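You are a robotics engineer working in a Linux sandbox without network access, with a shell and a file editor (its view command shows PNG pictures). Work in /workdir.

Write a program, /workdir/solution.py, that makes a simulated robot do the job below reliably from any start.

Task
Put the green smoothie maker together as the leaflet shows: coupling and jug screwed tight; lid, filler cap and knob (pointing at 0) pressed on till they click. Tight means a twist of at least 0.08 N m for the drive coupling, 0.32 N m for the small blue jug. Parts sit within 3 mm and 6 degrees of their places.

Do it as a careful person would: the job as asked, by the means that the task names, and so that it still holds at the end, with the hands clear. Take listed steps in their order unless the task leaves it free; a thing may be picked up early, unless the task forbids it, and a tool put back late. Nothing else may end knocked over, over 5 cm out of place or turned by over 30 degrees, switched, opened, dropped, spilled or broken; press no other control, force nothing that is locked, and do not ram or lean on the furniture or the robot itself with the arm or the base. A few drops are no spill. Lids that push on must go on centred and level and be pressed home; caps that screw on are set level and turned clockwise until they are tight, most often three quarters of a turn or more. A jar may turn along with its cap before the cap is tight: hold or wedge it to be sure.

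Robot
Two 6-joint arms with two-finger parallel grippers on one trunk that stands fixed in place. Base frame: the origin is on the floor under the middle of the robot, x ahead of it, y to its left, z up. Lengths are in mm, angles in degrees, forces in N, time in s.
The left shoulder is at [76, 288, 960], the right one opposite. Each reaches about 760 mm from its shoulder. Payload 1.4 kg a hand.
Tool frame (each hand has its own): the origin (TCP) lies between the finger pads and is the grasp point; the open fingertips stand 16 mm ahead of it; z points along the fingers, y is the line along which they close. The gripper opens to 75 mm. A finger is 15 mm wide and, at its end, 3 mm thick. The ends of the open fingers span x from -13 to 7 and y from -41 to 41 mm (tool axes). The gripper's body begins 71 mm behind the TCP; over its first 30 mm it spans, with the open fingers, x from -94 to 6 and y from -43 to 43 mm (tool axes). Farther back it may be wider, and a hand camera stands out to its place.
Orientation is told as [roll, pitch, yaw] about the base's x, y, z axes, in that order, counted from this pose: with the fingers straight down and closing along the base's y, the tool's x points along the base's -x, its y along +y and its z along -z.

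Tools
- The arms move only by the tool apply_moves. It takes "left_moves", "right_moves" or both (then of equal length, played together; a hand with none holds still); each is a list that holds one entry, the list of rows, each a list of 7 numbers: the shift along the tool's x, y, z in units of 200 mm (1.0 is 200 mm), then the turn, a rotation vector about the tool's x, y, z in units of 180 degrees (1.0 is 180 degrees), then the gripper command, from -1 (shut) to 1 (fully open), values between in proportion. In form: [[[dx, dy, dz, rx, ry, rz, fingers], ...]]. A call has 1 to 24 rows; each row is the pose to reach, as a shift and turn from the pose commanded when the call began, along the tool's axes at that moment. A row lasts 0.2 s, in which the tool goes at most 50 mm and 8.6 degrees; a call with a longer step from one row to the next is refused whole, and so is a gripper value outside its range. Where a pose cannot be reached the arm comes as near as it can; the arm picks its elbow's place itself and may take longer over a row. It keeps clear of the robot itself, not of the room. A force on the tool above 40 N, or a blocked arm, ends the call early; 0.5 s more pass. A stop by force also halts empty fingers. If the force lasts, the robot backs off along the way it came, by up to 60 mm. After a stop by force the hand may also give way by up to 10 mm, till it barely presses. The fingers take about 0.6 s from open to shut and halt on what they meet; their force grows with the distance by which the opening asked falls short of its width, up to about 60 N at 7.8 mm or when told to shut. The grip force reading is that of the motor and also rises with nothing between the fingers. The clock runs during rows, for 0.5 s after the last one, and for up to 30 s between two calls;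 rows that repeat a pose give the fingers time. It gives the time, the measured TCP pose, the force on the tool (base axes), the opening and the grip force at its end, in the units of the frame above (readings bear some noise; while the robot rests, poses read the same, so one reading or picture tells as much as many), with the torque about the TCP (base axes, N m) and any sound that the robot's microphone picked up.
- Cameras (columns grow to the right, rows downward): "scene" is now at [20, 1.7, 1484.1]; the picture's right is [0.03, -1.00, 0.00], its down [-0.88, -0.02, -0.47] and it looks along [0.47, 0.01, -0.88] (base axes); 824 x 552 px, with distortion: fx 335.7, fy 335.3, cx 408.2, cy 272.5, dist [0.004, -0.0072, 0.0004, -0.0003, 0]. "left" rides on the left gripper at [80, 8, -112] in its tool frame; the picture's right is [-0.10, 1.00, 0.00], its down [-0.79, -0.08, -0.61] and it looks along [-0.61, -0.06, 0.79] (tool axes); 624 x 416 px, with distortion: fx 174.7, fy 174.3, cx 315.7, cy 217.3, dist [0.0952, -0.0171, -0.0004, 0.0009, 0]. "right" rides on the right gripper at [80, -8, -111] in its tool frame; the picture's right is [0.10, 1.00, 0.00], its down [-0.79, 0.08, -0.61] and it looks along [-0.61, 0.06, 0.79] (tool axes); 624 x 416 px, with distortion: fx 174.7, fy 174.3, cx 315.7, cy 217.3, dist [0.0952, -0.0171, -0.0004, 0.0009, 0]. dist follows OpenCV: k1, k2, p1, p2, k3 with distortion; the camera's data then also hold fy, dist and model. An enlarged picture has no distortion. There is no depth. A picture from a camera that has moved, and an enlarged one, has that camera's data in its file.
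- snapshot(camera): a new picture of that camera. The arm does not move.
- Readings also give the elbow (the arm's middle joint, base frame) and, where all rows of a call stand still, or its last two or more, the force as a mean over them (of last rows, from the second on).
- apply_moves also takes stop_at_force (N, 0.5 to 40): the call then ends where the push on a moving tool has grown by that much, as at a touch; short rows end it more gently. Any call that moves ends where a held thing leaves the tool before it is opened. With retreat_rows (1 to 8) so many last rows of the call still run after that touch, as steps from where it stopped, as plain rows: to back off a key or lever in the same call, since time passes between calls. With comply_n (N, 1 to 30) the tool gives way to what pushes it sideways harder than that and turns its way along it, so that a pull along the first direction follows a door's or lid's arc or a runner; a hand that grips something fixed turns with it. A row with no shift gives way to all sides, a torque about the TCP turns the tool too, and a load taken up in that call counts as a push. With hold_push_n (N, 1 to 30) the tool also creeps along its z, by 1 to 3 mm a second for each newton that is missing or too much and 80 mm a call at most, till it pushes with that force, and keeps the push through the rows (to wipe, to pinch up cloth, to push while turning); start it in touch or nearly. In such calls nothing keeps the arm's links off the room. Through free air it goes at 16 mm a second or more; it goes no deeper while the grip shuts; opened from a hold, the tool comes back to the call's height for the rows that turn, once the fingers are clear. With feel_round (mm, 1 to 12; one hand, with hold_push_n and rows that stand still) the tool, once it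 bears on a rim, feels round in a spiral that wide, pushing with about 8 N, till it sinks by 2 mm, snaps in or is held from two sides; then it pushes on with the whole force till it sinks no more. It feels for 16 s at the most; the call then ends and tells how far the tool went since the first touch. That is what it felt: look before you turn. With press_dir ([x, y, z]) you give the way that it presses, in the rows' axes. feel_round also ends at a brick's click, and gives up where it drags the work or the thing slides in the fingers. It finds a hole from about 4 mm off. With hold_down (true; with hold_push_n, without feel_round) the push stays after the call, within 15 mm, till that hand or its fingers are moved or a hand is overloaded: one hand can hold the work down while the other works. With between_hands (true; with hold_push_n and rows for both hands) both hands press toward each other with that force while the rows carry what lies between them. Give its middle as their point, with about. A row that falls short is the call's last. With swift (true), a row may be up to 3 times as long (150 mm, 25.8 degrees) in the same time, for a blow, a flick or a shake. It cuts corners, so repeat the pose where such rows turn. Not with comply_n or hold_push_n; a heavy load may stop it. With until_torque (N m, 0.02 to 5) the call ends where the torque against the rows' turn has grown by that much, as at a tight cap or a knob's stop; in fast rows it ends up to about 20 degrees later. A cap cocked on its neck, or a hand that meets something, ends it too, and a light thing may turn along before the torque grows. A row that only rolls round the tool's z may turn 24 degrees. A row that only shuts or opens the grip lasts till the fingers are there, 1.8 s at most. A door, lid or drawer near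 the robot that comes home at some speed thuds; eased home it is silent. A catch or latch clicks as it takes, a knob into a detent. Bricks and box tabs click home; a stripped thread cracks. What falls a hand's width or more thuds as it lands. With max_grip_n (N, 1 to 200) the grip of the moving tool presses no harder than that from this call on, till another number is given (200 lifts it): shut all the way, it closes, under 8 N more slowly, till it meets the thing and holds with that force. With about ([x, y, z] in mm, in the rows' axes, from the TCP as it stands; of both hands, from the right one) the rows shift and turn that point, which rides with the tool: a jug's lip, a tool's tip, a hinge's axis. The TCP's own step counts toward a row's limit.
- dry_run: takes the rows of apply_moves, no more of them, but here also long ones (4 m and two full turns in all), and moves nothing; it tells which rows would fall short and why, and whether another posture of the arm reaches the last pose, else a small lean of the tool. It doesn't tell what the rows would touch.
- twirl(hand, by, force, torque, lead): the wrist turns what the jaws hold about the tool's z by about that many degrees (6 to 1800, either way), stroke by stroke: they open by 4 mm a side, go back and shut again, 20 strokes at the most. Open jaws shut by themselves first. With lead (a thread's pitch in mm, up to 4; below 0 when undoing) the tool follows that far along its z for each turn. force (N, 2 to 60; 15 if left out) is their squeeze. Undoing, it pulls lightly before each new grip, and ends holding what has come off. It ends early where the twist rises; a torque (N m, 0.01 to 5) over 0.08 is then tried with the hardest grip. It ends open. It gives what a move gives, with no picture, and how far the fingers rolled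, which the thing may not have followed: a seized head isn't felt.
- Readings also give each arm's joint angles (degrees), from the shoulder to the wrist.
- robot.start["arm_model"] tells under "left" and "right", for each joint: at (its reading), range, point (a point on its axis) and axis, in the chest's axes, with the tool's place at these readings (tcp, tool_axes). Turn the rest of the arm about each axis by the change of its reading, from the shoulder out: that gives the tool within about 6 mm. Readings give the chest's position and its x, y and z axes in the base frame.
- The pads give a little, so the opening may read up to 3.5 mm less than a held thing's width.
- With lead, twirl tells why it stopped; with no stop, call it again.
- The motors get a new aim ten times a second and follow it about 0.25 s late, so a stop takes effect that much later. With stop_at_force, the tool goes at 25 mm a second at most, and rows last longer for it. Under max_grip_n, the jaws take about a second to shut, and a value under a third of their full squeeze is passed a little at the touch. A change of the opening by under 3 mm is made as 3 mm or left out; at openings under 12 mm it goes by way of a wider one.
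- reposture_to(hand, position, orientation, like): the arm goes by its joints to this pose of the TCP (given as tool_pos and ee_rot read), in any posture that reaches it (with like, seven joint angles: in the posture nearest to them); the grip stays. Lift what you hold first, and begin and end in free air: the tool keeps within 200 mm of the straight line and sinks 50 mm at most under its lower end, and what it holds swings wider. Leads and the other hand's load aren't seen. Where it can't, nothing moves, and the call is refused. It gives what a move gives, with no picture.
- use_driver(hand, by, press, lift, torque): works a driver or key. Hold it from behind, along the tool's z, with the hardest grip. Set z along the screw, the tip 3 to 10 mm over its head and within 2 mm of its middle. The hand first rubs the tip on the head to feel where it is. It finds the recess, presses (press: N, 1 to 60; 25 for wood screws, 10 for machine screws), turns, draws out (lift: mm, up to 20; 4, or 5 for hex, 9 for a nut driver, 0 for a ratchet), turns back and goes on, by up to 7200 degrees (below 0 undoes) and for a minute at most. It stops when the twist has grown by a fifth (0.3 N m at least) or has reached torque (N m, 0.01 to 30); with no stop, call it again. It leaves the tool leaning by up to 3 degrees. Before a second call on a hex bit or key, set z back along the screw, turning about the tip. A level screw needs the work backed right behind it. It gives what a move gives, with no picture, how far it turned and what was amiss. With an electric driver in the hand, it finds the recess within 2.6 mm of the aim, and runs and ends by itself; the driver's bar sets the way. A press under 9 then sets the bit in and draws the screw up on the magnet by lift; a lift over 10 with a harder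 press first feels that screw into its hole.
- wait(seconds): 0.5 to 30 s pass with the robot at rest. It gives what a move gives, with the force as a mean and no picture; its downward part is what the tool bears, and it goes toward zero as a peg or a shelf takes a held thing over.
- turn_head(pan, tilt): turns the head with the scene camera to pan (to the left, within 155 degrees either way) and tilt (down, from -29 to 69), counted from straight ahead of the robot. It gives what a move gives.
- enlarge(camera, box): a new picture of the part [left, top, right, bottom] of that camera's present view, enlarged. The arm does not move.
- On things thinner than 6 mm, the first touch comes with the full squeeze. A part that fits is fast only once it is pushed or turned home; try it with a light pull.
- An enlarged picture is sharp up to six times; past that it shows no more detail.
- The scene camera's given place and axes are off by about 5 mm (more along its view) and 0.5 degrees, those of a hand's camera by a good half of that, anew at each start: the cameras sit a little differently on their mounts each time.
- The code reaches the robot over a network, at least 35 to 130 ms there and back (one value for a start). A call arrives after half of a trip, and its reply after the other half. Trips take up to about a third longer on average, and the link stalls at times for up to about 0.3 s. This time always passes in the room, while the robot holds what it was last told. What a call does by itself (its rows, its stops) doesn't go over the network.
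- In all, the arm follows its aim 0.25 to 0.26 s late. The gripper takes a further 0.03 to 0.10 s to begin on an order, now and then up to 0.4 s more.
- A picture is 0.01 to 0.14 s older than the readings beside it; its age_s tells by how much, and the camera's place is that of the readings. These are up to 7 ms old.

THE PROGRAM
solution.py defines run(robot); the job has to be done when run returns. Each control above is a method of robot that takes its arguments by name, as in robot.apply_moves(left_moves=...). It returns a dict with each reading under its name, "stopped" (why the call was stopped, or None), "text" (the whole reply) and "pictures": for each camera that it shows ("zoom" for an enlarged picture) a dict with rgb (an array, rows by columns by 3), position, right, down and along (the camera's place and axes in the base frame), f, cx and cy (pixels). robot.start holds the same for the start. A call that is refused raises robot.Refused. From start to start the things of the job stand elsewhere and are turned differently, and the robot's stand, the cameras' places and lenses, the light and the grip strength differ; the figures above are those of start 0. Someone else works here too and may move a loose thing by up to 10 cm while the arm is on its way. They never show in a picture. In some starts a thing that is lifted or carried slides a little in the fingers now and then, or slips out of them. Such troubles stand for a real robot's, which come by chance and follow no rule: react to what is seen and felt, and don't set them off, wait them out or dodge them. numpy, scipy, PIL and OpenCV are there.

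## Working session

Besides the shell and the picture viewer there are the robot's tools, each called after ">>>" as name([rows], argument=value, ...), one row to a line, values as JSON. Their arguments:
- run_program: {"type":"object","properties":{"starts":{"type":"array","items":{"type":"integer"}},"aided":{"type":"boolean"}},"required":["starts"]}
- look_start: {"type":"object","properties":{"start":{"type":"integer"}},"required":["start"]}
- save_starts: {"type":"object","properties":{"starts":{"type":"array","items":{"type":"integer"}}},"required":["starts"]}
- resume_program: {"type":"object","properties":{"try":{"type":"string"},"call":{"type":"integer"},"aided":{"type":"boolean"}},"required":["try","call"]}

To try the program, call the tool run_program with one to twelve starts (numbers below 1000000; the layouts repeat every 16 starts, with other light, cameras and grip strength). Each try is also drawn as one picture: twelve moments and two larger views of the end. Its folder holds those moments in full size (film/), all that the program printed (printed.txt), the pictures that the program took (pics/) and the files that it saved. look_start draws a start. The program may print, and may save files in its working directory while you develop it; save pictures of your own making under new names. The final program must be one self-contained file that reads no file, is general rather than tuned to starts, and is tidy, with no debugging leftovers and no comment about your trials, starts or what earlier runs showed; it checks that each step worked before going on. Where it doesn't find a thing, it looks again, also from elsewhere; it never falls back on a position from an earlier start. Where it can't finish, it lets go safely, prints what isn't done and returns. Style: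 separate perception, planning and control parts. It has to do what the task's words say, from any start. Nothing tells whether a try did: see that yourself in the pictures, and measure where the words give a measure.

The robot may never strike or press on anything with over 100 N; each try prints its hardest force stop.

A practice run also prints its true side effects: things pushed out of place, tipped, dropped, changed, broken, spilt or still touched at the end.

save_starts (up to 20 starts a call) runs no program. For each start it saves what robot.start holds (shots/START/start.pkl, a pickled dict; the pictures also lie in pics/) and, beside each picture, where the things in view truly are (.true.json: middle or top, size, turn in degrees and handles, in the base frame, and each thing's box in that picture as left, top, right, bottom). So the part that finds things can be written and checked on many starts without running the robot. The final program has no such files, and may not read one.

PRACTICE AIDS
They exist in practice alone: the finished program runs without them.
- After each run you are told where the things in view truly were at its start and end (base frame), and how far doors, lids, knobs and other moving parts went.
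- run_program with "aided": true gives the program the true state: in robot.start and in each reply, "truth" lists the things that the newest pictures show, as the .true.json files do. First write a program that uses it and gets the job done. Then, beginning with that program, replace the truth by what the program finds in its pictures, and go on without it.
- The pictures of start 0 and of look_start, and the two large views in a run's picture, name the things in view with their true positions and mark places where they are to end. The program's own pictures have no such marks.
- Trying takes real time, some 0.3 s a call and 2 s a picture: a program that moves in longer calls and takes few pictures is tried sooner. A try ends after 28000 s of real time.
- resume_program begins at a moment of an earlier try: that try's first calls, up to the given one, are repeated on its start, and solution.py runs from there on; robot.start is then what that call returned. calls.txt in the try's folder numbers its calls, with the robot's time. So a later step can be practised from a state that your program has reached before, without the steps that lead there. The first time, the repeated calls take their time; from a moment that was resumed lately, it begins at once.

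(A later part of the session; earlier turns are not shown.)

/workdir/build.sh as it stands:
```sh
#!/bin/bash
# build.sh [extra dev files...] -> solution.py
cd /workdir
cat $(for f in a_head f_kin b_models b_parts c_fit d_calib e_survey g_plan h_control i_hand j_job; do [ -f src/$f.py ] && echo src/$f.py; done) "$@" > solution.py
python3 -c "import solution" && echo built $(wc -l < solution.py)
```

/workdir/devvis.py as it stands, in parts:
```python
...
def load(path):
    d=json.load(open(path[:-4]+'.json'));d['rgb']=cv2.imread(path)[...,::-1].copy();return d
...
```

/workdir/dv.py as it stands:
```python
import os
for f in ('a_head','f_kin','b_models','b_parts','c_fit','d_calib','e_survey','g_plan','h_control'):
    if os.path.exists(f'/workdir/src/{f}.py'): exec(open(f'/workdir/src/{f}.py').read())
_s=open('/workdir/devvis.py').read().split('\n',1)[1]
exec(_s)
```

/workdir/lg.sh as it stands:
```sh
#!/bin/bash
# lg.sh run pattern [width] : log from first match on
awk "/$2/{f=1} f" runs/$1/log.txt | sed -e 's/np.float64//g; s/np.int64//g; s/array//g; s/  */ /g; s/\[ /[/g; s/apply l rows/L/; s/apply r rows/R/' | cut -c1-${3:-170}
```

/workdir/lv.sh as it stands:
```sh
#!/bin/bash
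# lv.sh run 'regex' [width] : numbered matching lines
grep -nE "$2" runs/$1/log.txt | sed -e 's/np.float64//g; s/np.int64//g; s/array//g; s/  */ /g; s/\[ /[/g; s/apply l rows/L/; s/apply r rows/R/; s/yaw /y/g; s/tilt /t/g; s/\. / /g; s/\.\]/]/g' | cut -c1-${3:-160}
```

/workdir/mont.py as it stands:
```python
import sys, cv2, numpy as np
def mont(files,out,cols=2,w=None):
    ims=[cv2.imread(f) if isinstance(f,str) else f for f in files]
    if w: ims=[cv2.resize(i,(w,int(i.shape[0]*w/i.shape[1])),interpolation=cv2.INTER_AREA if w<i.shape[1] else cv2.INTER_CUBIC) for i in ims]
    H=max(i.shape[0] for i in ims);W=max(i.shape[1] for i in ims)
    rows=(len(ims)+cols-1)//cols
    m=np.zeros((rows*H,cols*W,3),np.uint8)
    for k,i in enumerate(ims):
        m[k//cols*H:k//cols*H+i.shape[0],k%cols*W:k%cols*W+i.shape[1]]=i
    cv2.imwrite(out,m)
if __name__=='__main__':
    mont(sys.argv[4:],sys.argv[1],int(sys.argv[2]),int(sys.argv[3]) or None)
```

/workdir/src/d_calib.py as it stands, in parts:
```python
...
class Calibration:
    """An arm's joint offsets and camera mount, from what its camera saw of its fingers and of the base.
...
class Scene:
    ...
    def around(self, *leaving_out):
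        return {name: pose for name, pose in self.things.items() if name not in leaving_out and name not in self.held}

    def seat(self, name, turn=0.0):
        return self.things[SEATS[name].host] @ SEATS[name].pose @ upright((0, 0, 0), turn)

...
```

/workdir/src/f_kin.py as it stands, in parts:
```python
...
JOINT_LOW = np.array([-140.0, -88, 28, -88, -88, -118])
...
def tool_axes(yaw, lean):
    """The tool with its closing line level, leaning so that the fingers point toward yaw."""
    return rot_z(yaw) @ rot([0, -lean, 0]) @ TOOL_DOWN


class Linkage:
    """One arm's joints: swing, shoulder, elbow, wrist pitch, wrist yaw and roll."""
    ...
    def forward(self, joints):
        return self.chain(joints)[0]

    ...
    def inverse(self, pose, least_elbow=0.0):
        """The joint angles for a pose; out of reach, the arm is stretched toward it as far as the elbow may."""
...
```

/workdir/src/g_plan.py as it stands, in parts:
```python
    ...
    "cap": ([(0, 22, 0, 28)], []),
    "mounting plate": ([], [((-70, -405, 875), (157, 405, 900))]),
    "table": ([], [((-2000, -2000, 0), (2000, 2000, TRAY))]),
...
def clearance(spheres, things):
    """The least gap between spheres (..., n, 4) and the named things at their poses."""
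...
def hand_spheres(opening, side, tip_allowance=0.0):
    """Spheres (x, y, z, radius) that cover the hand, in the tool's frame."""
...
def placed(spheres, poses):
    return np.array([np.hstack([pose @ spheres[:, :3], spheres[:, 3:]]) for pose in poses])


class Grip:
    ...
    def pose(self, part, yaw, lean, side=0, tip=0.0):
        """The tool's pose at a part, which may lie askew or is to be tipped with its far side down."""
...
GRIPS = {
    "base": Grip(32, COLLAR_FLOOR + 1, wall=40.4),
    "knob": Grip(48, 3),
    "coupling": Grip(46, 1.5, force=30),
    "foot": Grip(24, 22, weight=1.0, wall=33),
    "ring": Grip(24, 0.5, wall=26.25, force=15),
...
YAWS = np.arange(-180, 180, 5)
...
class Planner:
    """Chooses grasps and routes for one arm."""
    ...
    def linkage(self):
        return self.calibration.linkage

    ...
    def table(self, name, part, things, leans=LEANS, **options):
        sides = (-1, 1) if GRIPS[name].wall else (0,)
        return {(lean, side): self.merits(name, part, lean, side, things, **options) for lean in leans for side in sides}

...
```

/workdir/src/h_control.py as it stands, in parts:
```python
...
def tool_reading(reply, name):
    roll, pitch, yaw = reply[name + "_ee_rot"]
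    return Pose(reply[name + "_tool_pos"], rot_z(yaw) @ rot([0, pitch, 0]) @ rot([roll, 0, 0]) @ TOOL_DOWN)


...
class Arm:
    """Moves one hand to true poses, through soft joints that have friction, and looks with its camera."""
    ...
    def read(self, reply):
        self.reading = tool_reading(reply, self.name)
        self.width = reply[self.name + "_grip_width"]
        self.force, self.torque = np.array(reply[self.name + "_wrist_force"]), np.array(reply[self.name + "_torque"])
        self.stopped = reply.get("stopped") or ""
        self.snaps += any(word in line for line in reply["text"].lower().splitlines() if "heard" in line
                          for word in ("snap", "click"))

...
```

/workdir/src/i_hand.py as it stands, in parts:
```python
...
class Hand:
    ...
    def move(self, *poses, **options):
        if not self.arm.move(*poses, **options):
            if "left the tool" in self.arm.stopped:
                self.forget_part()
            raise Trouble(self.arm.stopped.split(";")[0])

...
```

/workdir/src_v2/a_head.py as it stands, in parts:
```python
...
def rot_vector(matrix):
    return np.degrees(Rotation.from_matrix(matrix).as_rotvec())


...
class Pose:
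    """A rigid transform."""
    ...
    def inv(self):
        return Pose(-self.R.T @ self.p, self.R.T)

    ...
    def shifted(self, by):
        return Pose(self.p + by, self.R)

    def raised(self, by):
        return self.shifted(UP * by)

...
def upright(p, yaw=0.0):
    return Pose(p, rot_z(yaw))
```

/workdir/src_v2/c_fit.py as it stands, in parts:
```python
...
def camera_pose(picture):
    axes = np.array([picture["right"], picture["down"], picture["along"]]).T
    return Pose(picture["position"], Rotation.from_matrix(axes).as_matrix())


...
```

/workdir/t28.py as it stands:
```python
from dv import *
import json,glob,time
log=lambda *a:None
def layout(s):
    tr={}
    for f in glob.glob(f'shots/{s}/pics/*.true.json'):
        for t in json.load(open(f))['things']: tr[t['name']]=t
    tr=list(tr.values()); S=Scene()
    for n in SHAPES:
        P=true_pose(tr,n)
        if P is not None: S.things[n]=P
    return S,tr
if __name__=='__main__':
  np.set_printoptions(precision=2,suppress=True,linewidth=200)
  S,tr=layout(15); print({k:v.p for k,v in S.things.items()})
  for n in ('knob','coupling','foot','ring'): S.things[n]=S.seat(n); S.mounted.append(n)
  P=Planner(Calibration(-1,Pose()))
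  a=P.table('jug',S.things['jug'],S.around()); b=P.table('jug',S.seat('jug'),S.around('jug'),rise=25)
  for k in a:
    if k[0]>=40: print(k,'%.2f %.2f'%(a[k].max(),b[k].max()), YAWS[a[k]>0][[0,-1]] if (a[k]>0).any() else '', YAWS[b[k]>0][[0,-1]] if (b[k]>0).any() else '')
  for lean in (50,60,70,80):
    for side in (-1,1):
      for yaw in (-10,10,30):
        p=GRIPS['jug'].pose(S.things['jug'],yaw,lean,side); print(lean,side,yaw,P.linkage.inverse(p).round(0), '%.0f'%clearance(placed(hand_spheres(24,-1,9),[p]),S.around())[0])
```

View /tmp/m.png

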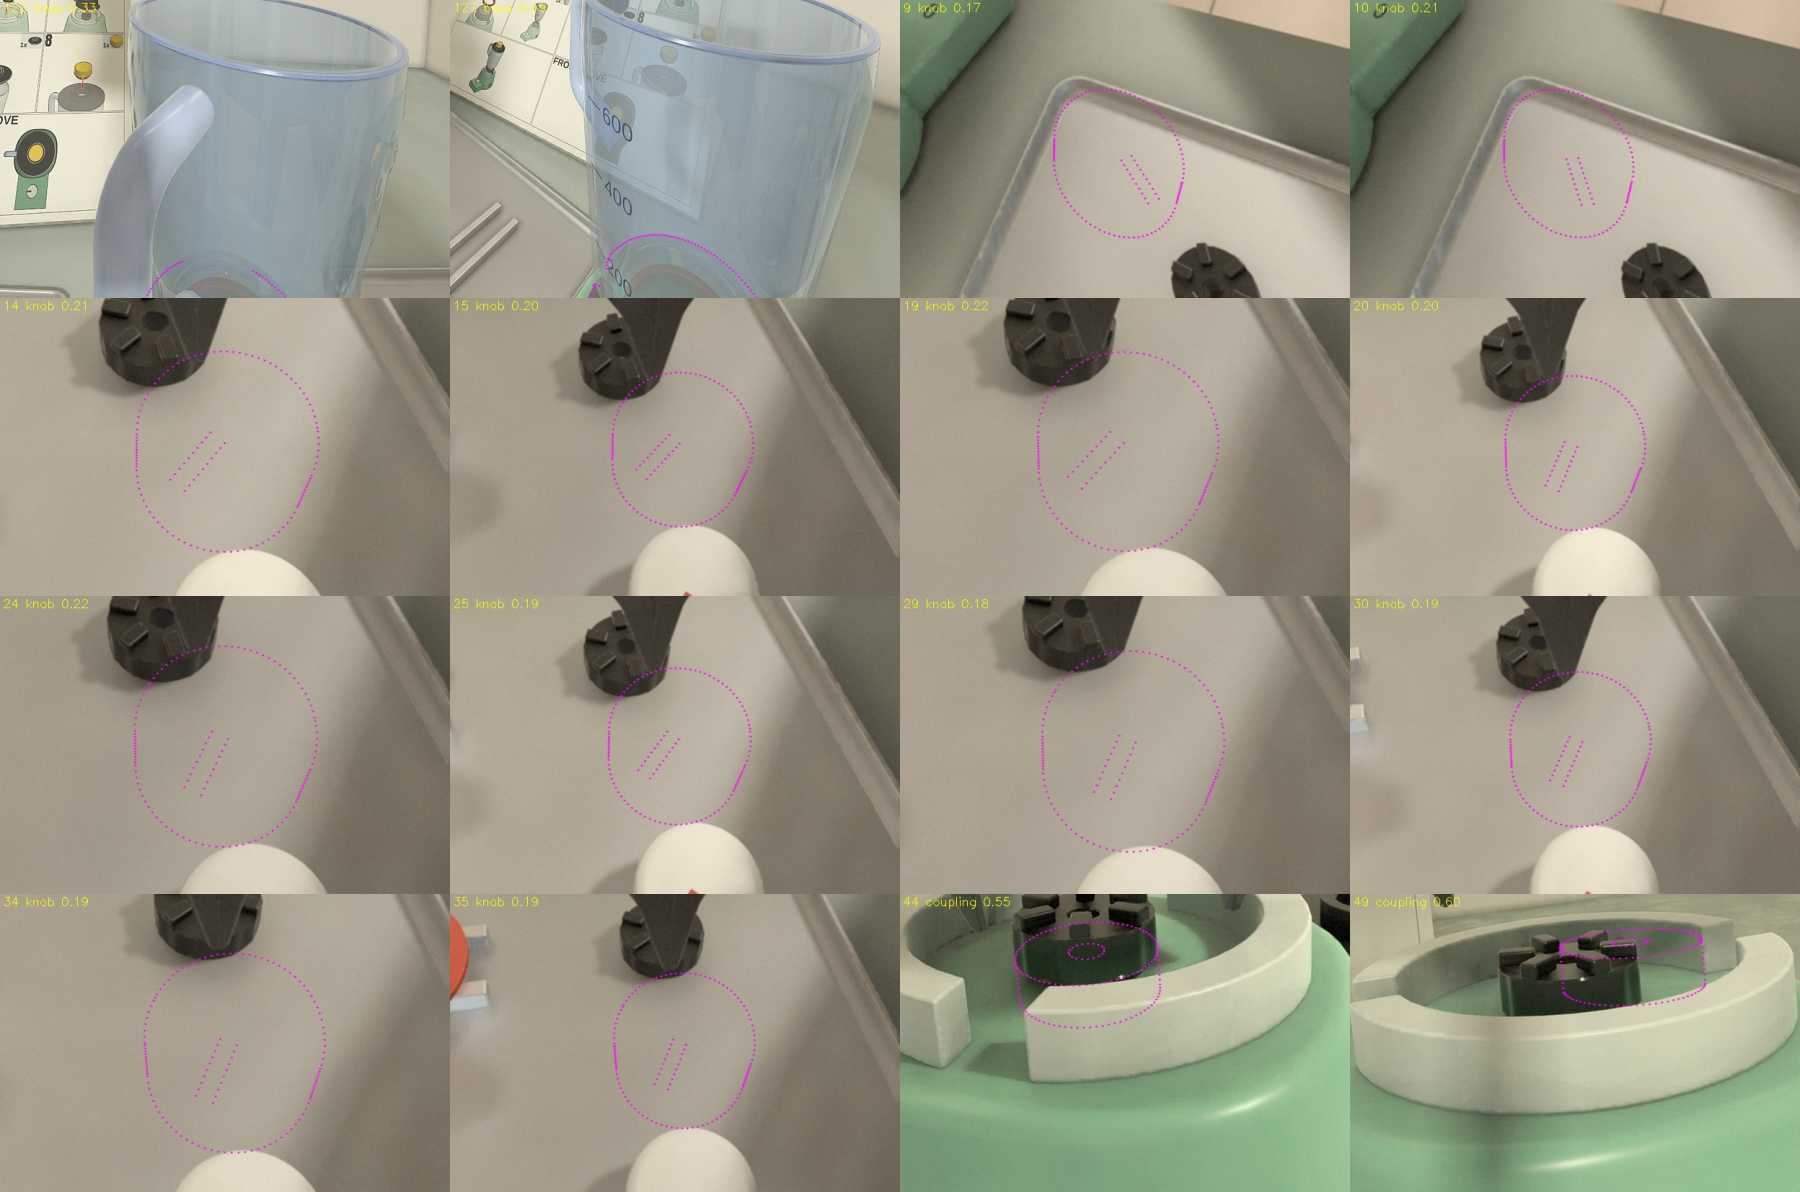

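```bash
cd /workdir; ./lg.sh 019_start15 "^plan knob" 175 | head -32; echo; ./lg.sh 019_start5 "^gauge knob" 150 | sed -n '12,30p'
```

```text
plan knob ((0.9472646810520158), ((-145), (0), 0), (-2.15856486907569))
 #16 t35.8 L 24 p[258.9 153.7 818.8] F[0.6 -1.6 0.2] T[-0.01, -0.03, 0.02] w48.0/0 left hand out of reach, approached as far as the arm can: row 22 (row 22: the arm would meet
 #17 t36.8 L 2 p[248.3 160.4 816.6] F[0.2 -0.5 -0.8] T[0.01, 0.01, -0.01] w48.0/0 
look knob [231.3 174.1 746.9] yaw 81.2 tilt 0.2 q 0.87 115 moved [-6.1 -0.7 2.9] true knob [231. 175. 744.] yaw 84.0 tilt 0
 #19 t37.7 L 2 p[247.9 160.1 816.5] F[0.7 0.5 -0.3] T[-0.02, 0.01, 0.02] w48.0/0 left hand out of reach, approached as far as the arm can: row 1 (row 1: the arm would meet the
look knob [231.3 174.1 747.2] yaw 81.4 tilt 0.2 q 0.88 116 moved [-0. 0. 0.3] true knob [231. 175. 744.] yaw 84.0 tilt 0
 #21 t40.0 L 10 p[258.4 154.9 814.8] F[-0.7 -0.4 -0.1] T[-0.01, 0.0, 0.05] w48.0/0 left hand out of reach, approached as far as the arm can: row 8 (row 8: the arm would meet t
 #22 t41.0 L 2 p[256.1 155.9 819.6] F[-1. 0.6 -0.6] T[0.0, -0.02, -0.04] w48.0/0 
 #23 t41.9 L 2 p[231.2 164.8 794.1] F[-0.8 0. 0.5] T[-0.02, -0.04, 0.01] w48.0/0 left hand out of reach, approached as far as the arm can: row 2 (row 2: the arm would meet the
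 #24 t42.7 L 1 p[231.1 164.9 794.1] F[-1. -0.6 0.4] T[-0.02, -0.05, 0.0] w48.0/0 left hand out of reach, approached as far as the arm can: row 1 (row 1: the arm would meet the
 #25 t43.4 L 1 p[231.1 164.9 794.1] F[-0.1 0.7 0.5] T[0.02, -0.04, -0.01] w48.0/0 left hand out of reach, approached as far as the arm can: row 1 (row 1: the arm would meet th
 #26 t44.6 L 3 p[282.6 139.8 910.4] F[-0.4 -0.3 -1.3] T[-0.03, -0.07, -0.01] w48.0/0 
reach knob [60.3 -35.4 142.7]
 #27 t45.5 apply {'max_grip_n': 200} l rows 1 p[282.7 139.6 911.6] F[-1. 0.4 -0.2] T[0.01, 0.02, -0.02] w0.0/42 
held knob [234.3 174.4 745.8] yaw 82.9 tilt 0.3 q 0.87 128 moved [3.2 -1. -1.7] true knob [231. 175. 744.] yaw 84.0 tilt 0
 #29 t47.3 L 5 p[303.6 161.7 1068. ] F[0.5 0.2 -0.7] T[0.01, -0.02, -0.01] w0.0/42 
sag knob [22.8 20.1 130.4]
held knob [301.3 143.4 887.9] yaw 98.9 tilt 20.3 q 0.17 128 moved [3.4 1.1 -1.1] true knob [231. 175. 744.] yaw 84.0 tilt 0
held knob [301.4 143.2 887.8] yaw 82.8 tilt 19.8 q 0.21 128 moved [3.4 1.1 -1.3] true knob [231. 175. 744.] yaw 84.0 tilt 0
TROUBLE knob the knob has slipped
 #32 t50.0 L 6 p[281.5 221.5 1200.3] F[0.1 -1. -2. ] T[0.05, -0.05, -0.02] w0.0/42 
 #33 t51.5 L 19 p[239.2 282.5 1267.9] F[-0.1 -0.4 -0.3] T[-0.02, 0.01, -0.03] w0.0/42 left hand out of reach, approached as far as the arm can: row 3 (row 3: joint 4 at its en
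 #34 t52.3 L 24 p[239.3 283. 1268.5] F[0.5 0.1 -1. ] T[0.03, 0.0, 0.02] w0.0/43 left hand out of reach, approached as far as the arm can: row 1 (row 1: joint 4 at its end (1 i
 #35 t57.6 L 24 p[291.7 211.9 1151.2] F[0.7 1.1 1.1] T[-0.03, 0.04, -0.04] w0.0/42 
 #36 t62.8 L 23 p[341. 143.7 1039.7] F[-0.7 1.3 -1.2] T[0.01, 0.04, 0.0] w0.0/42 
 #37 t64.2 L 4 p[379.5 178.3 1166.8] F[-0.3 -0.8 -0.3] T[0.01, 0.01, 0.01] w0.0/42 
 #38 t65.3 L 3 p[381.6 241.2 1298.2] F[-0.3 -1.1 -0.7] T[0.01, -0.04, 0.01] w0.0/42 
 #39 t66.5 L 1 p[381. 241.3 1297.3] F[-0.7 -1.1 -1.6] T[-0.01, -0.03, 0.04] w48.2/0 
 #40 t67.4 L 6 p[372.5 259.6 1325. ] F[-0.9 -0.2 -1.7] T[0.04, -0.04, -0.03] w48.2/0 left hand out of reach, approached as far as the arm can: row 2 (row 2: joint 4 at its end
 #41 t72.2 L 21 p[229.4 427.7 995.7] F[0.5 0.5 0.8] T[-0.02, -0.01, 0.0] w48.2/0 
 #42 t73.2 turn_ {'pan': 0, 'tilt': 57} 
plan knob ((0.9437215324916742), ((-65), (5), 0), (-87.0))

held knob [418.2 -103.1 782.8] yaw -6.2 tilt 0.8 q 0.96 129 moved [0.1 -0. -0.1] true knob [423. -101. 783.] yaw -5.0 tilt 0
look base [510.9 -101.3 739. ] yaw -178.8 tilt 0.7 q 1.00 210 moved [-0.6 -1. -0.2] true base [516.5 -97.8 740. ] yaw -178.0 tilt 0
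gauge knob est [1. 0.3 8.4] yaw -0.1 tilt 0.1 | true [0.5 0. 8.5] .] yaw -5.0 tilt 0
 #46 t56.2 L 12 p[429.6 -89.6 795.8] F[-1.3 2.1 -0.9] T[-0.03, 0.0, 0.0] w30.7/60 
look base [511.5 -98.6 740.2] yaw -178.0 tilt 0.9 q 0.90 214 moved [0.6 2.7 1.2] true base [516.5 -97.8 740. ] yaw -178.0 tilt 0
gauge knob est [1. -0. 0.5] yaw 2.0 tilt 1.5 | true [-0.5 0. 1.5] .] yaw -2.0 tilt 1
 #48 t57.4 L 2 p[429.5 -90.5 795.8] F[-0.9 1. 0.3] T[0.0, 0.03, 0.01] w30.7/60 
look base [510.4 -99.7 740.4] yaw -178.2 tilt 0.9 q 0.90 210 moved [-1. -1.2 0.3] true base [516.5 -97.8 740. ] yaw -178.0 tilt 0
gauge knob est [1.4 -0.2 0.5] yaw -95.3 tilt 2.0 | true [0.5 0. 1.5] .] yaw -2.0 tilt 1
 #50 t59.3 L 6 p[428.8 -93.3 797.3] F[-0.3 0.1 0.8] T[0.04, 0.03, -0.01] w30.7/60 
 #51 t60.1 L 1 p[430.2 -92.9 798. ] F[0.3 -0.1 -0.4] T[-0.01, -0.01, 0.0] w30.7/60 
 #52 t61.0 L 1 p[430.1 -92.9 797.8] F[-0.3 -0.3 0.4] T[-0.01, 0.01, 0.03] w47.7/0 
 #53 t62.2 L 3 p[427.9 -89.5 811.8] F[-0.5 -0.2 0.3] T[0.0, 0.0, 0.01] w47.7/0 
stroke plan knob ((59.6845935413388), ((-20), (30), 0))
 #54 t64.9 L 9 p[419.4 -81.3 802. ] F[-0.5 0.9 -0.8] T[-0.05, 0.01, 0.02] w47.7/0 
look knob [418.4 -104.4 777.3] yaw 24.8 tilt 0.5 q 0.86 128 moved [1.8 -1.1 2.2] true knob [423. -101. 776.] yaw -35.0 tilt 0
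 #57 t65.8 L 1 p[421.8 -84.1 805.1] F[-0.4 0.9 -0.6] T[0.04, 0.0, 0.02] w47.7/0 
look base [511.2 -101.7 739.2] yaw -178.9 tilt 0.7 q 0.85 209 moved [-1.1 -0.8 -3.4] true base [516.5 -97.8 740. ] yaw -178.0 tilt 0
look knob [417.8 -102.9 776.2] yaw 39.1 tilt 1.1 q 0.85 128 moved [0.2 0.6 1.4] true knob [423. -101. 776.] yaw -35.0 tilt 0
```

```bash
cd /workdir; grep -h "out of reach" runs/019_start*/log.txt | sed -e 's/.*out of reach/oor/' | cut -c1-230 | sort | uniq -c | sort -rn | head -5; grep -c "out of reach" runs/019_start*/log.txt; sed -n '50,54p' runs/019_start5/calls.txt | cut -c1-400; python3 mont.py /tmp/m.png 4 400 runs/019_start5/dbg/01[6-9]*.jpg runs/019_start5/dbg/02[0-3]*.jpg runs/019_start5/dbg/{143,160,168,173}*.jpg; ./lv.sh 019_start5 "^cal" | sed -n 5p
```

```text
      1 oor, approached as far as the arm can: row 8 (row 8: the arm would meet the robot's body; short by 4.0 mm and 1.0 degrees)
      1 oor, approached as far as the arm can: row 3 (row 3: joint 4 at its end (1 is at the shoulder); short by 11.0 mm and 2.0 degrees)
      1 oor, approached as far as the arm can: row 22 (row 22: the arm would meet the robot's body; short by 4.0 mm and 1.0 degrees)
      1 oor, approached as far as the arm can: row 2 (row 2: the arm would meet the robot's body; short by 18.0 mm and 4.0 degrees)
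      1 oor, approached as far as the arm can: row 2 (row 2: joint 4 at its end (1 is at the shoulder); short by 37.0 mm and 4.0 degrees)
runs/019_start10/log.txt:0
runs/019_start15/log.txt:9
runs/019_start5/log.txt:0
runs/019_start9/log.txt:0
50 59.3 s apply_moves
51 60.1 s apply_moves
52 61.0 s apply_moves
53 62.2 s apply_moves
54 64.9 s apply_moves
19:cal [0.1 1.6 -1 -5.1 -2.4 -1.7 -0 -0 0 0 ] [514.4 -101.2 740 ] y-178.8 t0.0 [1.8 1.1 1 1.5 1.2]
```

View /tmp/m.png

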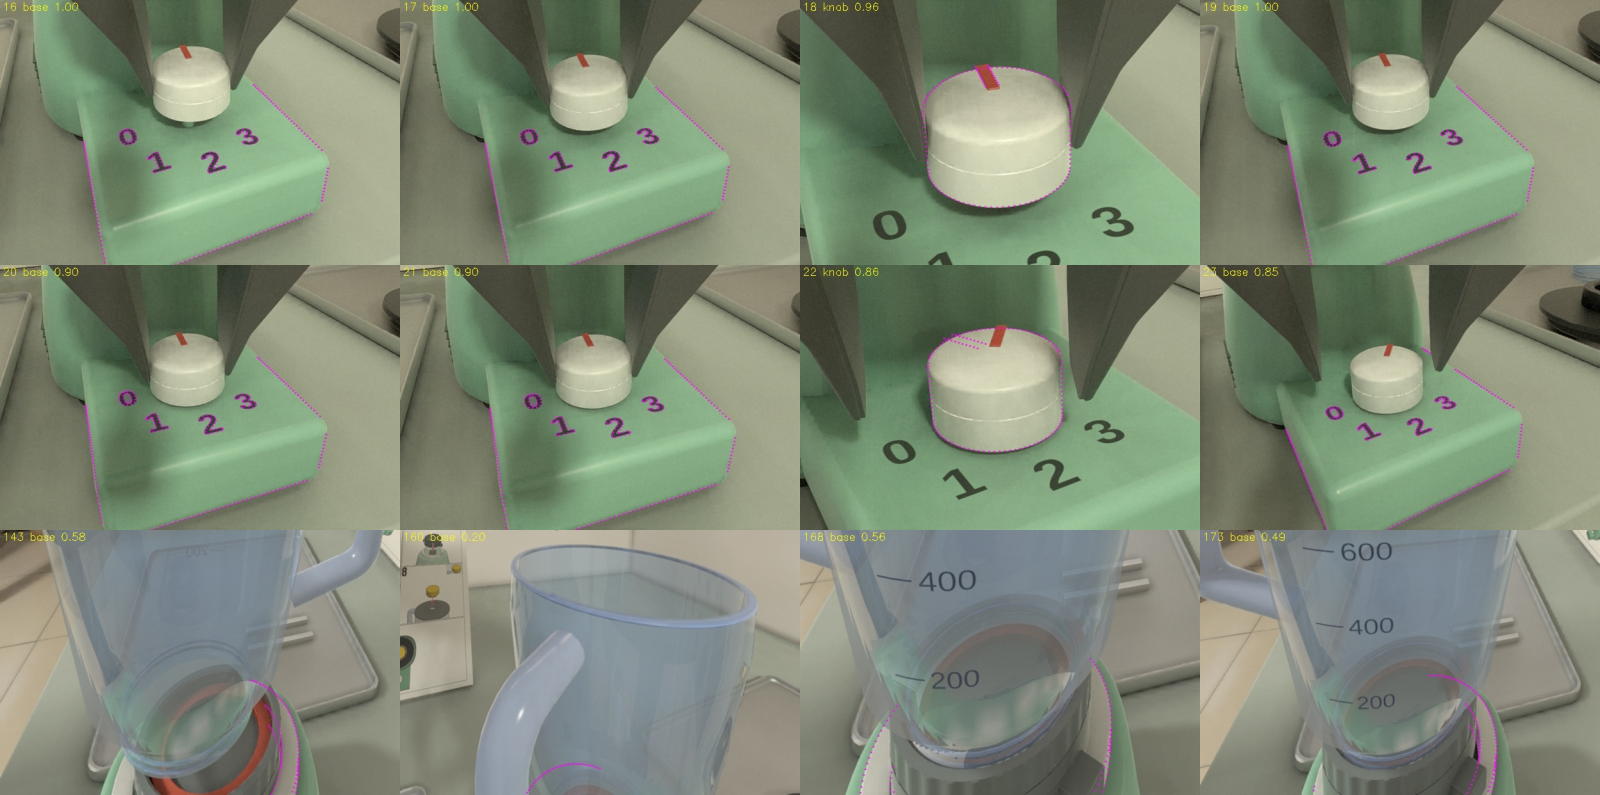

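```bash
cd /workdir; ./lv.sh 019_start5 "^(look|held|gauge|turn|stroke|reach)|#(119|12[0-9]) " 150 | awk -F: '$1>128 && $1<204' | grep -v "^[0-9]*:turn [0-9]*[1-9] " | cut -c1-135 | tail -32; cat > t30.py <<'E'
from t28 import *
np.set_printoptions(precision=2,suppress=True,linewidth=200)
S,tr=layout(9)
for x in (422,450,490):
  S.things['base']=upright([x,-68,740],3)
  P=Planner(Calibration(1,Pose()))
  a=P.table('knob',S.things['knob'],S.around()); b=P.table('knob',S.seat('knob'),S.around('knob'),rise=25)
  print(x,{int(k[0]):(round(float(a[k].max()),2),round(float(b[k].max()),2),int(YAWS[b[k].argmax()])) for k in a if b[k].max()>0})
for lean in (20,30,40,50):
  for yaw in (-120,-90,-70,-50):
    S.things['base']=upright([422,-68,740],3); p=GRIPS['knob'].pose(S.seat('knob'),yaw,lean); print(lean,yaw,P.linkage.inverse(p).round(0),P.linkage.inverse(p.raised(25))[2].round(0), '%.0f'%clearance(placed(hand_spheres(48,1,9),[p]),S.around('knob'))[0])
E
python3 t30.py
```

```text
130:look base [513.8 -102.8 740.1] y-178.5 t0.1 q 0.88 337 moved [0.1 -0.4 0.4] true base [516.5 -97.8 740 ] y-178.0 t0
131:gauge coupling est [-0.5 -0.4 14.9] y-0.1 t0.4 | true [-0.5 -1.2 14.8] ] y-95.0 t0
133:look base [514.7 -101 739.3] y-178.4 t0.1 q 0.88 334 moved [0.9 1.8 -0.7] true base [516.5 -97.8 740 ] y-178.0 t0
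134:gauge coupling est [0.6 -1.1 13.8] y-0.2 t0.3 | true [0.5 -1.2 13.8] ] y-95.0 t0
136:look base [514.9 -101.8 739.4] y-178.4 t0.1 q 0.83 338 moved [0.2 -0.8 0.1] true base [516.5 -97.8 740 ] y-178.0 t0
137:gauge coupling est [-0.6 0.8 6.5] y-0.2 t1.0 | true [-0.5 0.8 5.8] ] y-95.0 t1
139:held coupling [515 -100.2 837.2] y-94.8 t1.1 q 0.85 127 moved [0.2 -0.1 -0.1] true coupling [517 -97 837] y-95.0 t1
140:look base [514.2 -101.5 739.8] y-178.5 t0.1 q 0.85 336 moved [-0.8 0.3 0.3] true base [516.5 -97.8 740 ] y-178.0 t0
141:gauge coupling est [0.4 0.6 5.3] y-0.1 t1.1 | true [0.5 0.8 4.8] ] y-95.0 t1
155: #119 t125.6 L 3 p[522.7 -88.9 845.1] F[0.4 -1.3 -1.3] T[0.0, -0.02, 0.02] w46.2/0 
156: #121 t126.4 L 1 p[525.2 -90.3 848.7] F[1.9 -2.2 -0.9] T[0.0, -0.01, 0.01] w46.2/0 
157:look base [505.6 -95.4 717.9] y-178.8 t3.5 q 0.92 383 moved [-8.5 6.1 -21.8] true base [516.5 -97.8 740 ] y-178.0 t0
158:look coupling [520.3 -106 821 ] y-129.6 t3.0 q 0.55 147 moved [10.1 -7.4 10.9] true coupling [516 -98 834] y-129.0 t0
160: #124 t132.6 L 24 p[390.1 362.5 980.6] F[-0.4 -0.3 -0.8] T[-0.03, -0.04, 0.03] w46.2/0 
161: #125 t134.6 L 7 p[227.4 414.8 1000.4] F[1.1 0.4 0.9] T[-0.02, -0.01, 0.01] w46.2/0 
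162: #126 t135.6 turn_ {'pan': 0, 'tilt': 57} 
163:stroke plan coupling ((30.430595673113714), ((-20), (40), 0))
164: #128 t141.3 L 24 p[540.6 58.5 907.4] F[-4.5 2.3 -0.2] T[-0.06, 0.01, -0.03] w46.2/0 
165: #129 t143.5 L 8 p[515.9 -90.4 867 ] F[-1.3 1.3 -0.9] T[0.03, 0.05, -0.04] w46.2/0 
166:look coupling [514.5 -101.7 834.7] y-128.7 t0.2 q 0.87 147 moved [4.4 -0.8 2.4] true coupling [517 -98 834] y-129.0 t0
173:reach coupling [-0.8 -0.2 -0.9]
175:held coupling [514.6 -103.5 834.4] y-128.8 t0.2 q 0.77 93 moved [0.6 -1.5 -0.1] true coupling [517 -98 834] y-129.0 t0
194:look base [523.7 -109.4 740.4] y-178.6 t0.2 q 0.90 410 moved [9.1 -5.9 -1.7] true base [516.5 -97.8 740 ] y-178.0 t0
196:look coupling [525.7 -111 838 ] y-173.9 t0.6 q 0.78 146 moved [1.8 -1.7 5.3] true coupling [517 -98 834] y-175.0 t0
198:stroke plan coupling ((-47.97690118063625), ((-10), (50), 0))
201:look coupling [518.5 -123.4 855 ] y-173.9 t0.9 q 0.60 146 moved [-7.1 -12.4 16.9] true coupling [517 -98 834] y-167.0 t0
422 {25: (1.34, 0.45, -25), 55: (-1.0, 0.6, -100)}
450 {60: (-1.0, 0.16, -100)}
490 {}
20 -120 [-37.  82.  14.  82. -20.  83.] 14.0 -4
20 -90 [-37.  82.  14.  72. -16.  51.] 14.0 -2
20 -70 [-38.  82.  14.  67. -11.  31.] 14.0 -5
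20 -50 [-38.  82.  14.  65.  -4.  11.] 14.0 -4
30 -120 [-34.  82.  14.  82. -30.  86.] 14.0 -0
30 -90 [-35.  79.  19.  63. -24.  51.] 14.0 -2
30 -70 [-36.  66.  47.  42. -16.  30.] 44.0 -6
30 -50 [-37.  62.  55.  34.  -6.  11.] 52.0 -5
40 -120 [-31.  83.  14.  82. -40.  89.] 14.0 3
40 -90 [-32.  66.  50.  41. -33.  51.] 47.0 -0
40 -70 [-34.  57.  68.  21. -22.  29.] 67.0 -8
40 -50 [-37.  54.  76.  11.  -8.  10.] 74.0 -8
50 -120 [-28.  85.  14.  83. -50.  93.] 14.0 7
50 -90 [-29.  61.  64.  25. -42.  49.] 62.0 1
50 -70 [-32.  53.  83.   1. -28.  27.] 82.0 -11
50 -50 [-36.  49.  91.  -9. -11.   9.] 90.0 -13
```

```bash
cd /workdir; python3 mont.py /tmp/m.png 3 500 runs/019_start5/dbg/04[2-4]*.jpg runs/019_start5/dbg/04[7-9]*.jpg; ./lg.sh 019_start5 "#11[5-9] " 130 | head -8;  python3 - <<'E'
from dv import *
import json
K=Linkage(1)
for n in ('120','122','123'):
    try: d=json.load(open(f'runs/019_start5/pics/{n}_zoom.json'))
    except Exception as e: print(e); continue
    import pickle; st=pickle.load(open('shots/5/start.pkl','rb')); m=tool_reading(st,'left').inv@camera_pose(st['pictures']['left'])
    print(n,d['age_s'],K.inverse(camera_pose(d)@m.inv).round(1))
E
```

```text
 #115 t121.5 L 3 p[526.7 -89.9 843.5] F[-0.9 -0.1 0.4] T[0.09, 0.13, 0.04] w27.3/25 
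turn 28 hand -27.8 T 0.04 [0.1 -1.2 -2.9] . -98. 834.] yaw -123.0 tilt 0 base -178
 #116 t122.7 L 3 p[528. -90.3 842.9] F[0.7 -0.9 -1. ] T[0.04, 0.1, 0.07] w27.3/26 
turn 35 hand -34.5 T 0.07 [1. -1.3 -3.8] . -98. 834.] yaw -129.0 tilt 0 base -178
 #117 t123.4 L 1 p[528.2 -93.8 844.6] F[-0.3 1. -0.2] T[-0.03, 0.05, -0.01] w27.3/25 
 #118 t124.4 L 1 p[528. -93. 844.2] F[0.2 0.8 -0.3] T[-0.02, 0.01, -0.05] w46.2/0 
 #119 t125.6 L 3 p[522.7 -88.9 845.1] F[0.4 -1.3 -1.3] T[0.0, -0.02, 0.02] w46.2/0 
 #121 t126.4 L 1 p[525.2 -90.3 848.7] F[1.9 -2.2 -0.9] T[0.0, -0.01, 0.01] w46.2/0 
[Errno 2] No such file or directory: 'runs/019_start5/pics/120_zoom.json'
[Errno 2] No such file or directory: 'runs/019_start5/pics/122_zoom.json'
123 0.031 [-42.4  63.2  42.4  40.3  10.5  -7.4]
```

View /tmp/m.png

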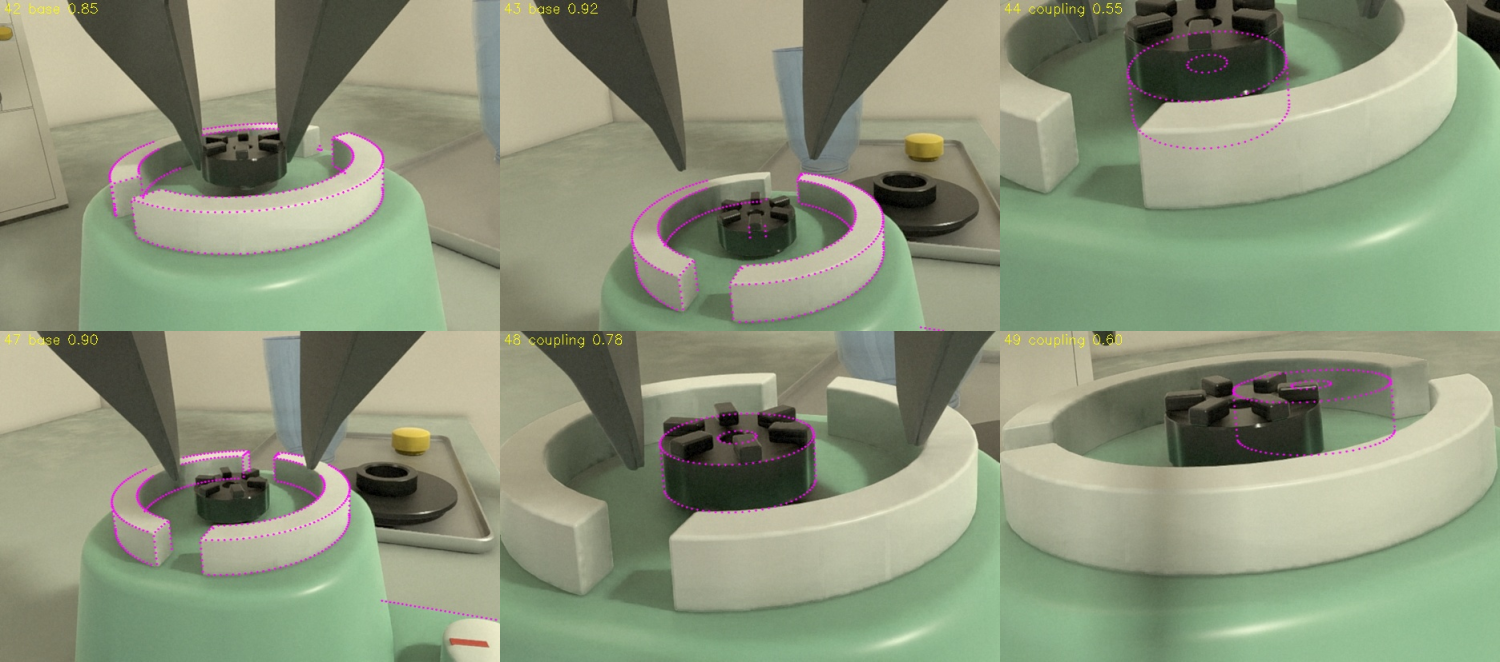

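```bash
cd /workdir; sed -n '117,126p' runs/019_start5/calls.txt | tr '\n' ';'; python3 - <<'E'
from dv import *
import json,glob,pickle
np.set_printoptions(precision=1,suppress=True,linewidth=200)
K=Linkage(1)
st=pickle.load(open('shots/5/start.pkl','rb')); m=tool_reading(st,'left').inv@camera_pose(st['pictures']['left'])
for f in sorted(glob.glob('runs/019_start5/pics/*_zoom.json')):
    n=int(f.split('/')[-1][:3])
    if 106<n<128 or 143<n<160:
        d=json.load(open(f)); T=camera_pose(d)@m.inv; print(n,d['age_s'],T.p,K.inverse(T))
E
./lg.sh 019_start5 "#14[4-9] " 130 | head -16 | grep -v ^turn
```

```text
117 123.4 s apply_moves;118 124.4 s apply_moves;119 125.6 s apply_moves;120 125.6 s enlarge;121 126.4 s apply_moves;122 126.4 s enlarge;123 126.9 s enlarge;124 132.6 s apply_moves;125 134.6 s apply_moves;126 135.6 s turn_head;109 0.039 [484.8  87.1 749.7] [-28.   42.6 107.9  -6.    4.1  -0.4]
111 0.028 [484.7  87.9 773.1] [-27.9  39.  107.3  -1.6   4.1  -0.4]
114 0.035 [520.8 -91.4 876.6] [-42.4  60.7  41.2  43.    9.7  -7.8]
115 0.016 [520.8 -91.4 876.6] [-42.4  60.7  41.1  43.    9.7  -7.8]
117 0.018 [522.2 -91.1 859.7] [-42.4  61.5  43.5  40.1  10.1  -7.8]
119 0.027 [522.8 -91.4 858. ] [-42.5  62.   42.9  40.3  10.2  -7.7]
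121 0.023 [524.3 -91.  856. ] [-42.4  62.2  43.1  39.8  10.3  -7.6]
123 0.031 [523.6 -90.1 849.2] [-42.4  63.2  42.4  40.3  10.5  -7.4]
126 0.03 [523.9 -89.3 848.4] [-42.4  62.8  43.3  39.6  10.6  -7.4]
127 0.018 [523.6 -89.6 848.5] [-42.4  62.8  43.3  39.6  10.6  -7.4]
150 0.036 [515.8 -90.7 866.7] [-44.1  62.4  40.1  44.7  17.2 -16.7]
158 0.028 [522.  -89.8 846.5] [-43.5  65.8  37.7  44.4  16.7 -17.3]
 #144 t158.0 L 3 p[526.4 -87.7 844.5] F[3.6 -2.2 3.8] T[0.1, 0.07, 0.05] w27.3/27 
 #145 t159.0 L 2 p[528.1 -88.8 844.4] F[2.4 -1.1 4.4] T[0.06, -0.03, 0.04] w27.3/27 
 #146 t159.8 L 1 p[527.4 -90.3 840.8] F[4. -2.7 1. ] T[0.0, 0.37, 0.01] w27.3/27 
 #147 t160.8 L 1 p[527.9 -91. 842.9] F[0.1 1.2 -0.6] T[-0.04, -0.04, 0.05] w46.2/0 
 #148 t162.0 L 3 p[522.7 -87.1 853.7] F[0.6 0.3 -0.4] T[0.0, 0.01, 0.0] w46.2/0 
 #150 t162.9 L 1 p[526.1 -89.6 860.5] F[1.8 -2.5 -0.3] T[0.02, 0.02, 0.0] w46.2/0 
look base [523.7 -109.4 740.4] yaw -178.6 tilt 0.2 q 0.90 410 moved [9.1 -5.9 -1.7] true base [516.5 -97.8 740. ] yaw -178.0 tilt 
 #153 t164.3 L 1 p[525.1 -89.1 857.5] F[2.8 -1.8 0. ] T[0.04, 0.02, 0.01] w46.2/0 
look coupling [525.7 -111. 838. ] yaw -173.9 tilt 0.6 q 0.78 146 moved [1.8 -1.7 5.3] true coupling [517. -98. 834.] yaw -175.0 ti
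examine coupling [-1.7 1.8 5.3] yaw 4.6 tilt 0.5 coupling [517. -98. 834.] yaw -175.0 tilt 0 base [516.5 -97.8 740. ] yaw -178.0 t
stroke plan coupling ((-47.97690118063625), ((-10), (50), 0))
 #155 t168.0 L 13 p[537.5 -105.8 893.6] F[-2.9 3.2 1.2] T[0.0, -0.03, -0.05] w46.4/0 
 #157 t168.8 L 1 p[532.4 -100.7 881.5] F[-2.6 4.4 -1.1] T[-0.01, -0.03, -0.03] w46.2/0 
look coupling [518.5 -123.4 855. ] yaw -173.9 tilt 0.9 q 0.60 146 moved [-7.1 -12.4 16.9] true coupling [517. -98. 834.] yaw -167.
```

```bash
cd /workdir; cat > exp6.py <<'E'

def run(robot):
    A = Arm(robot, 'left'); K = A.linkage
    JOINT_LOW[2] = 10
    A.move(Pose([300, 330, 1020], tool_axes(0, 10)))
    for sw, sh, pitch in ((10, 50, 40), (0, 58, 52)):
        for el in (50, 40, 34, 30, 26, 22, 18):
            A.move(K.forward(np.array([sw, sh + (50 - el) * .45 - 12, el, pitch + (50 - el) * .55, 10, 0])))
            P = []; J = []
            for k in range(4):
                r = robot.wait(seconds=0.5 + .07 * k); A.read(r); P.append(A.reading.p); J.append(r['left_joint angles'])
            print(el, 'spread', np.ptp(P, axis=0), 'joints', np.array(J[-1])[[1, 3, 4]], 'mine', K.inverse(A.reading)[1:4], 'cmd', K.inverse(A.command)[1:4])
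    A.move(Pose([330, 330, 1020], tool_axes(0, 10)))
    def short(pose):
        st = A.command.inv @ pose
        t = robot.dry_run(left_moves=[[[*map(float, st.p / 200), *map(float, rot_vector(st.R) / 180), 0.3]]])['text']
        return t
    sp = hand_spheres(48, 1)
    print(short(Pose([200, 170, 760], tool_axes(-145, 0)))[:400])
    for yaw, lean in ((-145, 0), (-90, 0), (-45, 0), (0, 0), (-90, 20), (-65, 5), (-145, 20), (-145, 35), (180, 15), (-45, -20), (0, -20), (-120, 10)):
        for z in (762, 800):
            lo, hi = 120, 380
            while hi - lo > 3:
                x = (lo + hi) / 2
                if 'short' in short(Pose([x, 170, z], tool_axes(yaw, lean))).replace('No row falls short', '').replace('no row falls short', ''): lo = x
                else: hi = x
            p = Pose([hi, 170, z], tool_axes(yaw, lean))
            print(yaw, lean, z, 'x %.0f clear %.0f' % (hi, clearance(placed(sp, [p]), {'mounting plate': Pose()})[0]), K.inverse(p).round(0), short(p.shifted([-6, 0, 0]))[:90].replace('\n', ' ') if z == 762 else '')
E
./build.sh harness.py exp6.py
```

```text
built 1810
```

>>> run_program(starts=[5])

```text
start 5: the program ran to its end; ended at 93 s after 253 calls; force stops 0; side effects: none; picture: runs/020_start5/film.png
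truly, at the start (base frame, mm): green motor base middle [481.0, -99.0, 792.0], turned -88.0 degrees; jug foot middle [617.0, 226.0, 760.0], turned 60.0 degrees; sealing ring middle [578.0, 80.0, 754.0], turned -90.0 degrees; speed knob middle [512.0, 155.0, 753.0], turned 109.0 degrees; drive coupling middle [483.0, 80.0, 750.0], turned -90.0 degrees; small blue jug middle [564.0, -461.0, 819.0], turned 92.0 degrees; small black lid middle [470.0, -330.0, 759.0], turned -88.0 degrees; yellow filler cap middle [450.0, -494.0, 758.0], turned -88.0 degrees; baking tray middle [517.0, -406.0, 746.0], turned -88.0 degrees
truly, at the end (base frame, mm): green motor base middle [481.0, -99.0, 792.0], turned -88.0 degrees; jug foot middle [617.0, 226.0, 760.0], turned 60.0 degrees; sealing ring middle [578.0, 80.0, 754.0], turned -90.0 degrees; speed knob middle [512.0, 155.0, 753.0], turned 109.0 degrees; drive coupling middle [483.0, 80.0, 750.0], turned -90.0 degrees; small blue jug middle [564.0, -461.0, 819.0], turned 92.0 degrees; small black lid middle [470.0, -330.0, 759.0], turned -88.0 degrees; yellow filler cap middle [450.0, -494.0, 758.0], turned -88.0 degrees; baking tray middle [517.0, -406.0, 746.0], turned -88.0 degrees; baking tray middle [538.0, 140.0, 746.0], turned -90.0 degrees
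e)
-145 0 762 x 276 clear 26 [-41.  17. 143.  20.   0. 104.] left hand would fall short: row 1 (row 1: the arm would meet the robot's body; short by 22
-145 0 800 x 268 clear 10 [-42.   8. 142.  30.   0. 103.] 
-90 0 762 x 230 clear 29 [-46.  18. 142.  20.   0.  44.] left hand would fall short: row 1 (row 1: the arm would meet the robot's body; short by 17
-90 0 800 x 226 clear 18 [-46.  10. 140.  31.   0.  44.] 
-45 0 762 x 213 clear -21 [-41.  18. 141.  21.   0.   4.] left hand would fall short: row 1 (row 1: the arm would meet the robot's body; short by 17
-45 0 800 x 213 clear -7 [-41.  10. 139.  31.   0.   4.] 
0 0 762 x 173 clear -28 [-40.  12. 151.  17.   0. -40.] left hand would fall short: row 1 (row 1: the arm would meet the robot's body; short by 15
0 0 800 x 173 clear -7 [-40.   2. 148.  30.   0. -40.] 
-90 20 762 x 230 clear 22 [-34.   8. 154.   6. -16.  54.] left hand would fall short: row 1 (row 1: the arm would meet the robot's body; short by 21
-90 20 800 x 228 clear 20 [-34.  -2. 151.  19. -16.  54.] 
-65 5 762 x 228 clear 14 [-41.  16. 144.  16.  -2.  24.] left hand would fall short: row 1 (row 1: the arm would meet the robot's body; short by 14
-65 5 800 x 226 clear 13 [-41.   7. 142.  27.  -2.  24.] 
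-145 20 762 x 380 clear 150 [-20.  37. 108.  47. -16. 127.] left hand would fall short: row 1 (row 1: joint 6 at its end (1 is at the shoulder); short
-145 20 800 x 226 clear -3 [-34.   6. 143.  39. -19. 112.] 
-145 35 762 x 380 clear 172 [-15.  46.  95.  64. -26. 136.] left hand would fall short: row 1 (row 1: joint 6 at its end (1 is at the shoulder); short
-145 35 800 x 380 clear 171 [-15.  41.  93.  70. -26. 136.] 
180 15 762 x 380 clear 152 [-22.  36. 109.  49.  -6. 159.] left hand would fall short: row 1 (row 1: joint 6 at its end (1 is at the shoulder); short
180 15 800 x 380 clear 152 [-22.  31. 107.  56.  -6. 159.] 
-45 -20 762 x 201 clear -2 [-43.  34. 124.  42.   1.   1.] left hand would fall short: row 1 (row 1: the arm would meet the robot's body; short by 15
-45 -20 800 x 203 clear 22 [-43.  28. 122.  50.   1.   2.] 
0 -20 762 x 165 clear -23 [-33.  27. 138.  32. -11. -31.] left hand would fall short: row 1 (row 1: the arm would meet the robot's body; short by 26
0 -20 800 x 177 clear 15 [-31.  21. 134.  43. -10. -30.] 
-120 10 762 x 258 clear 26 [-37.  16. 143.  20. -10.  83.] left hand would fall short: row 1 (row 1: the arm would meet the robot's body; short by 13
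-120 10 800 x 238 clear 3 [-40.   5. 144.  30. -10.  80.]
```

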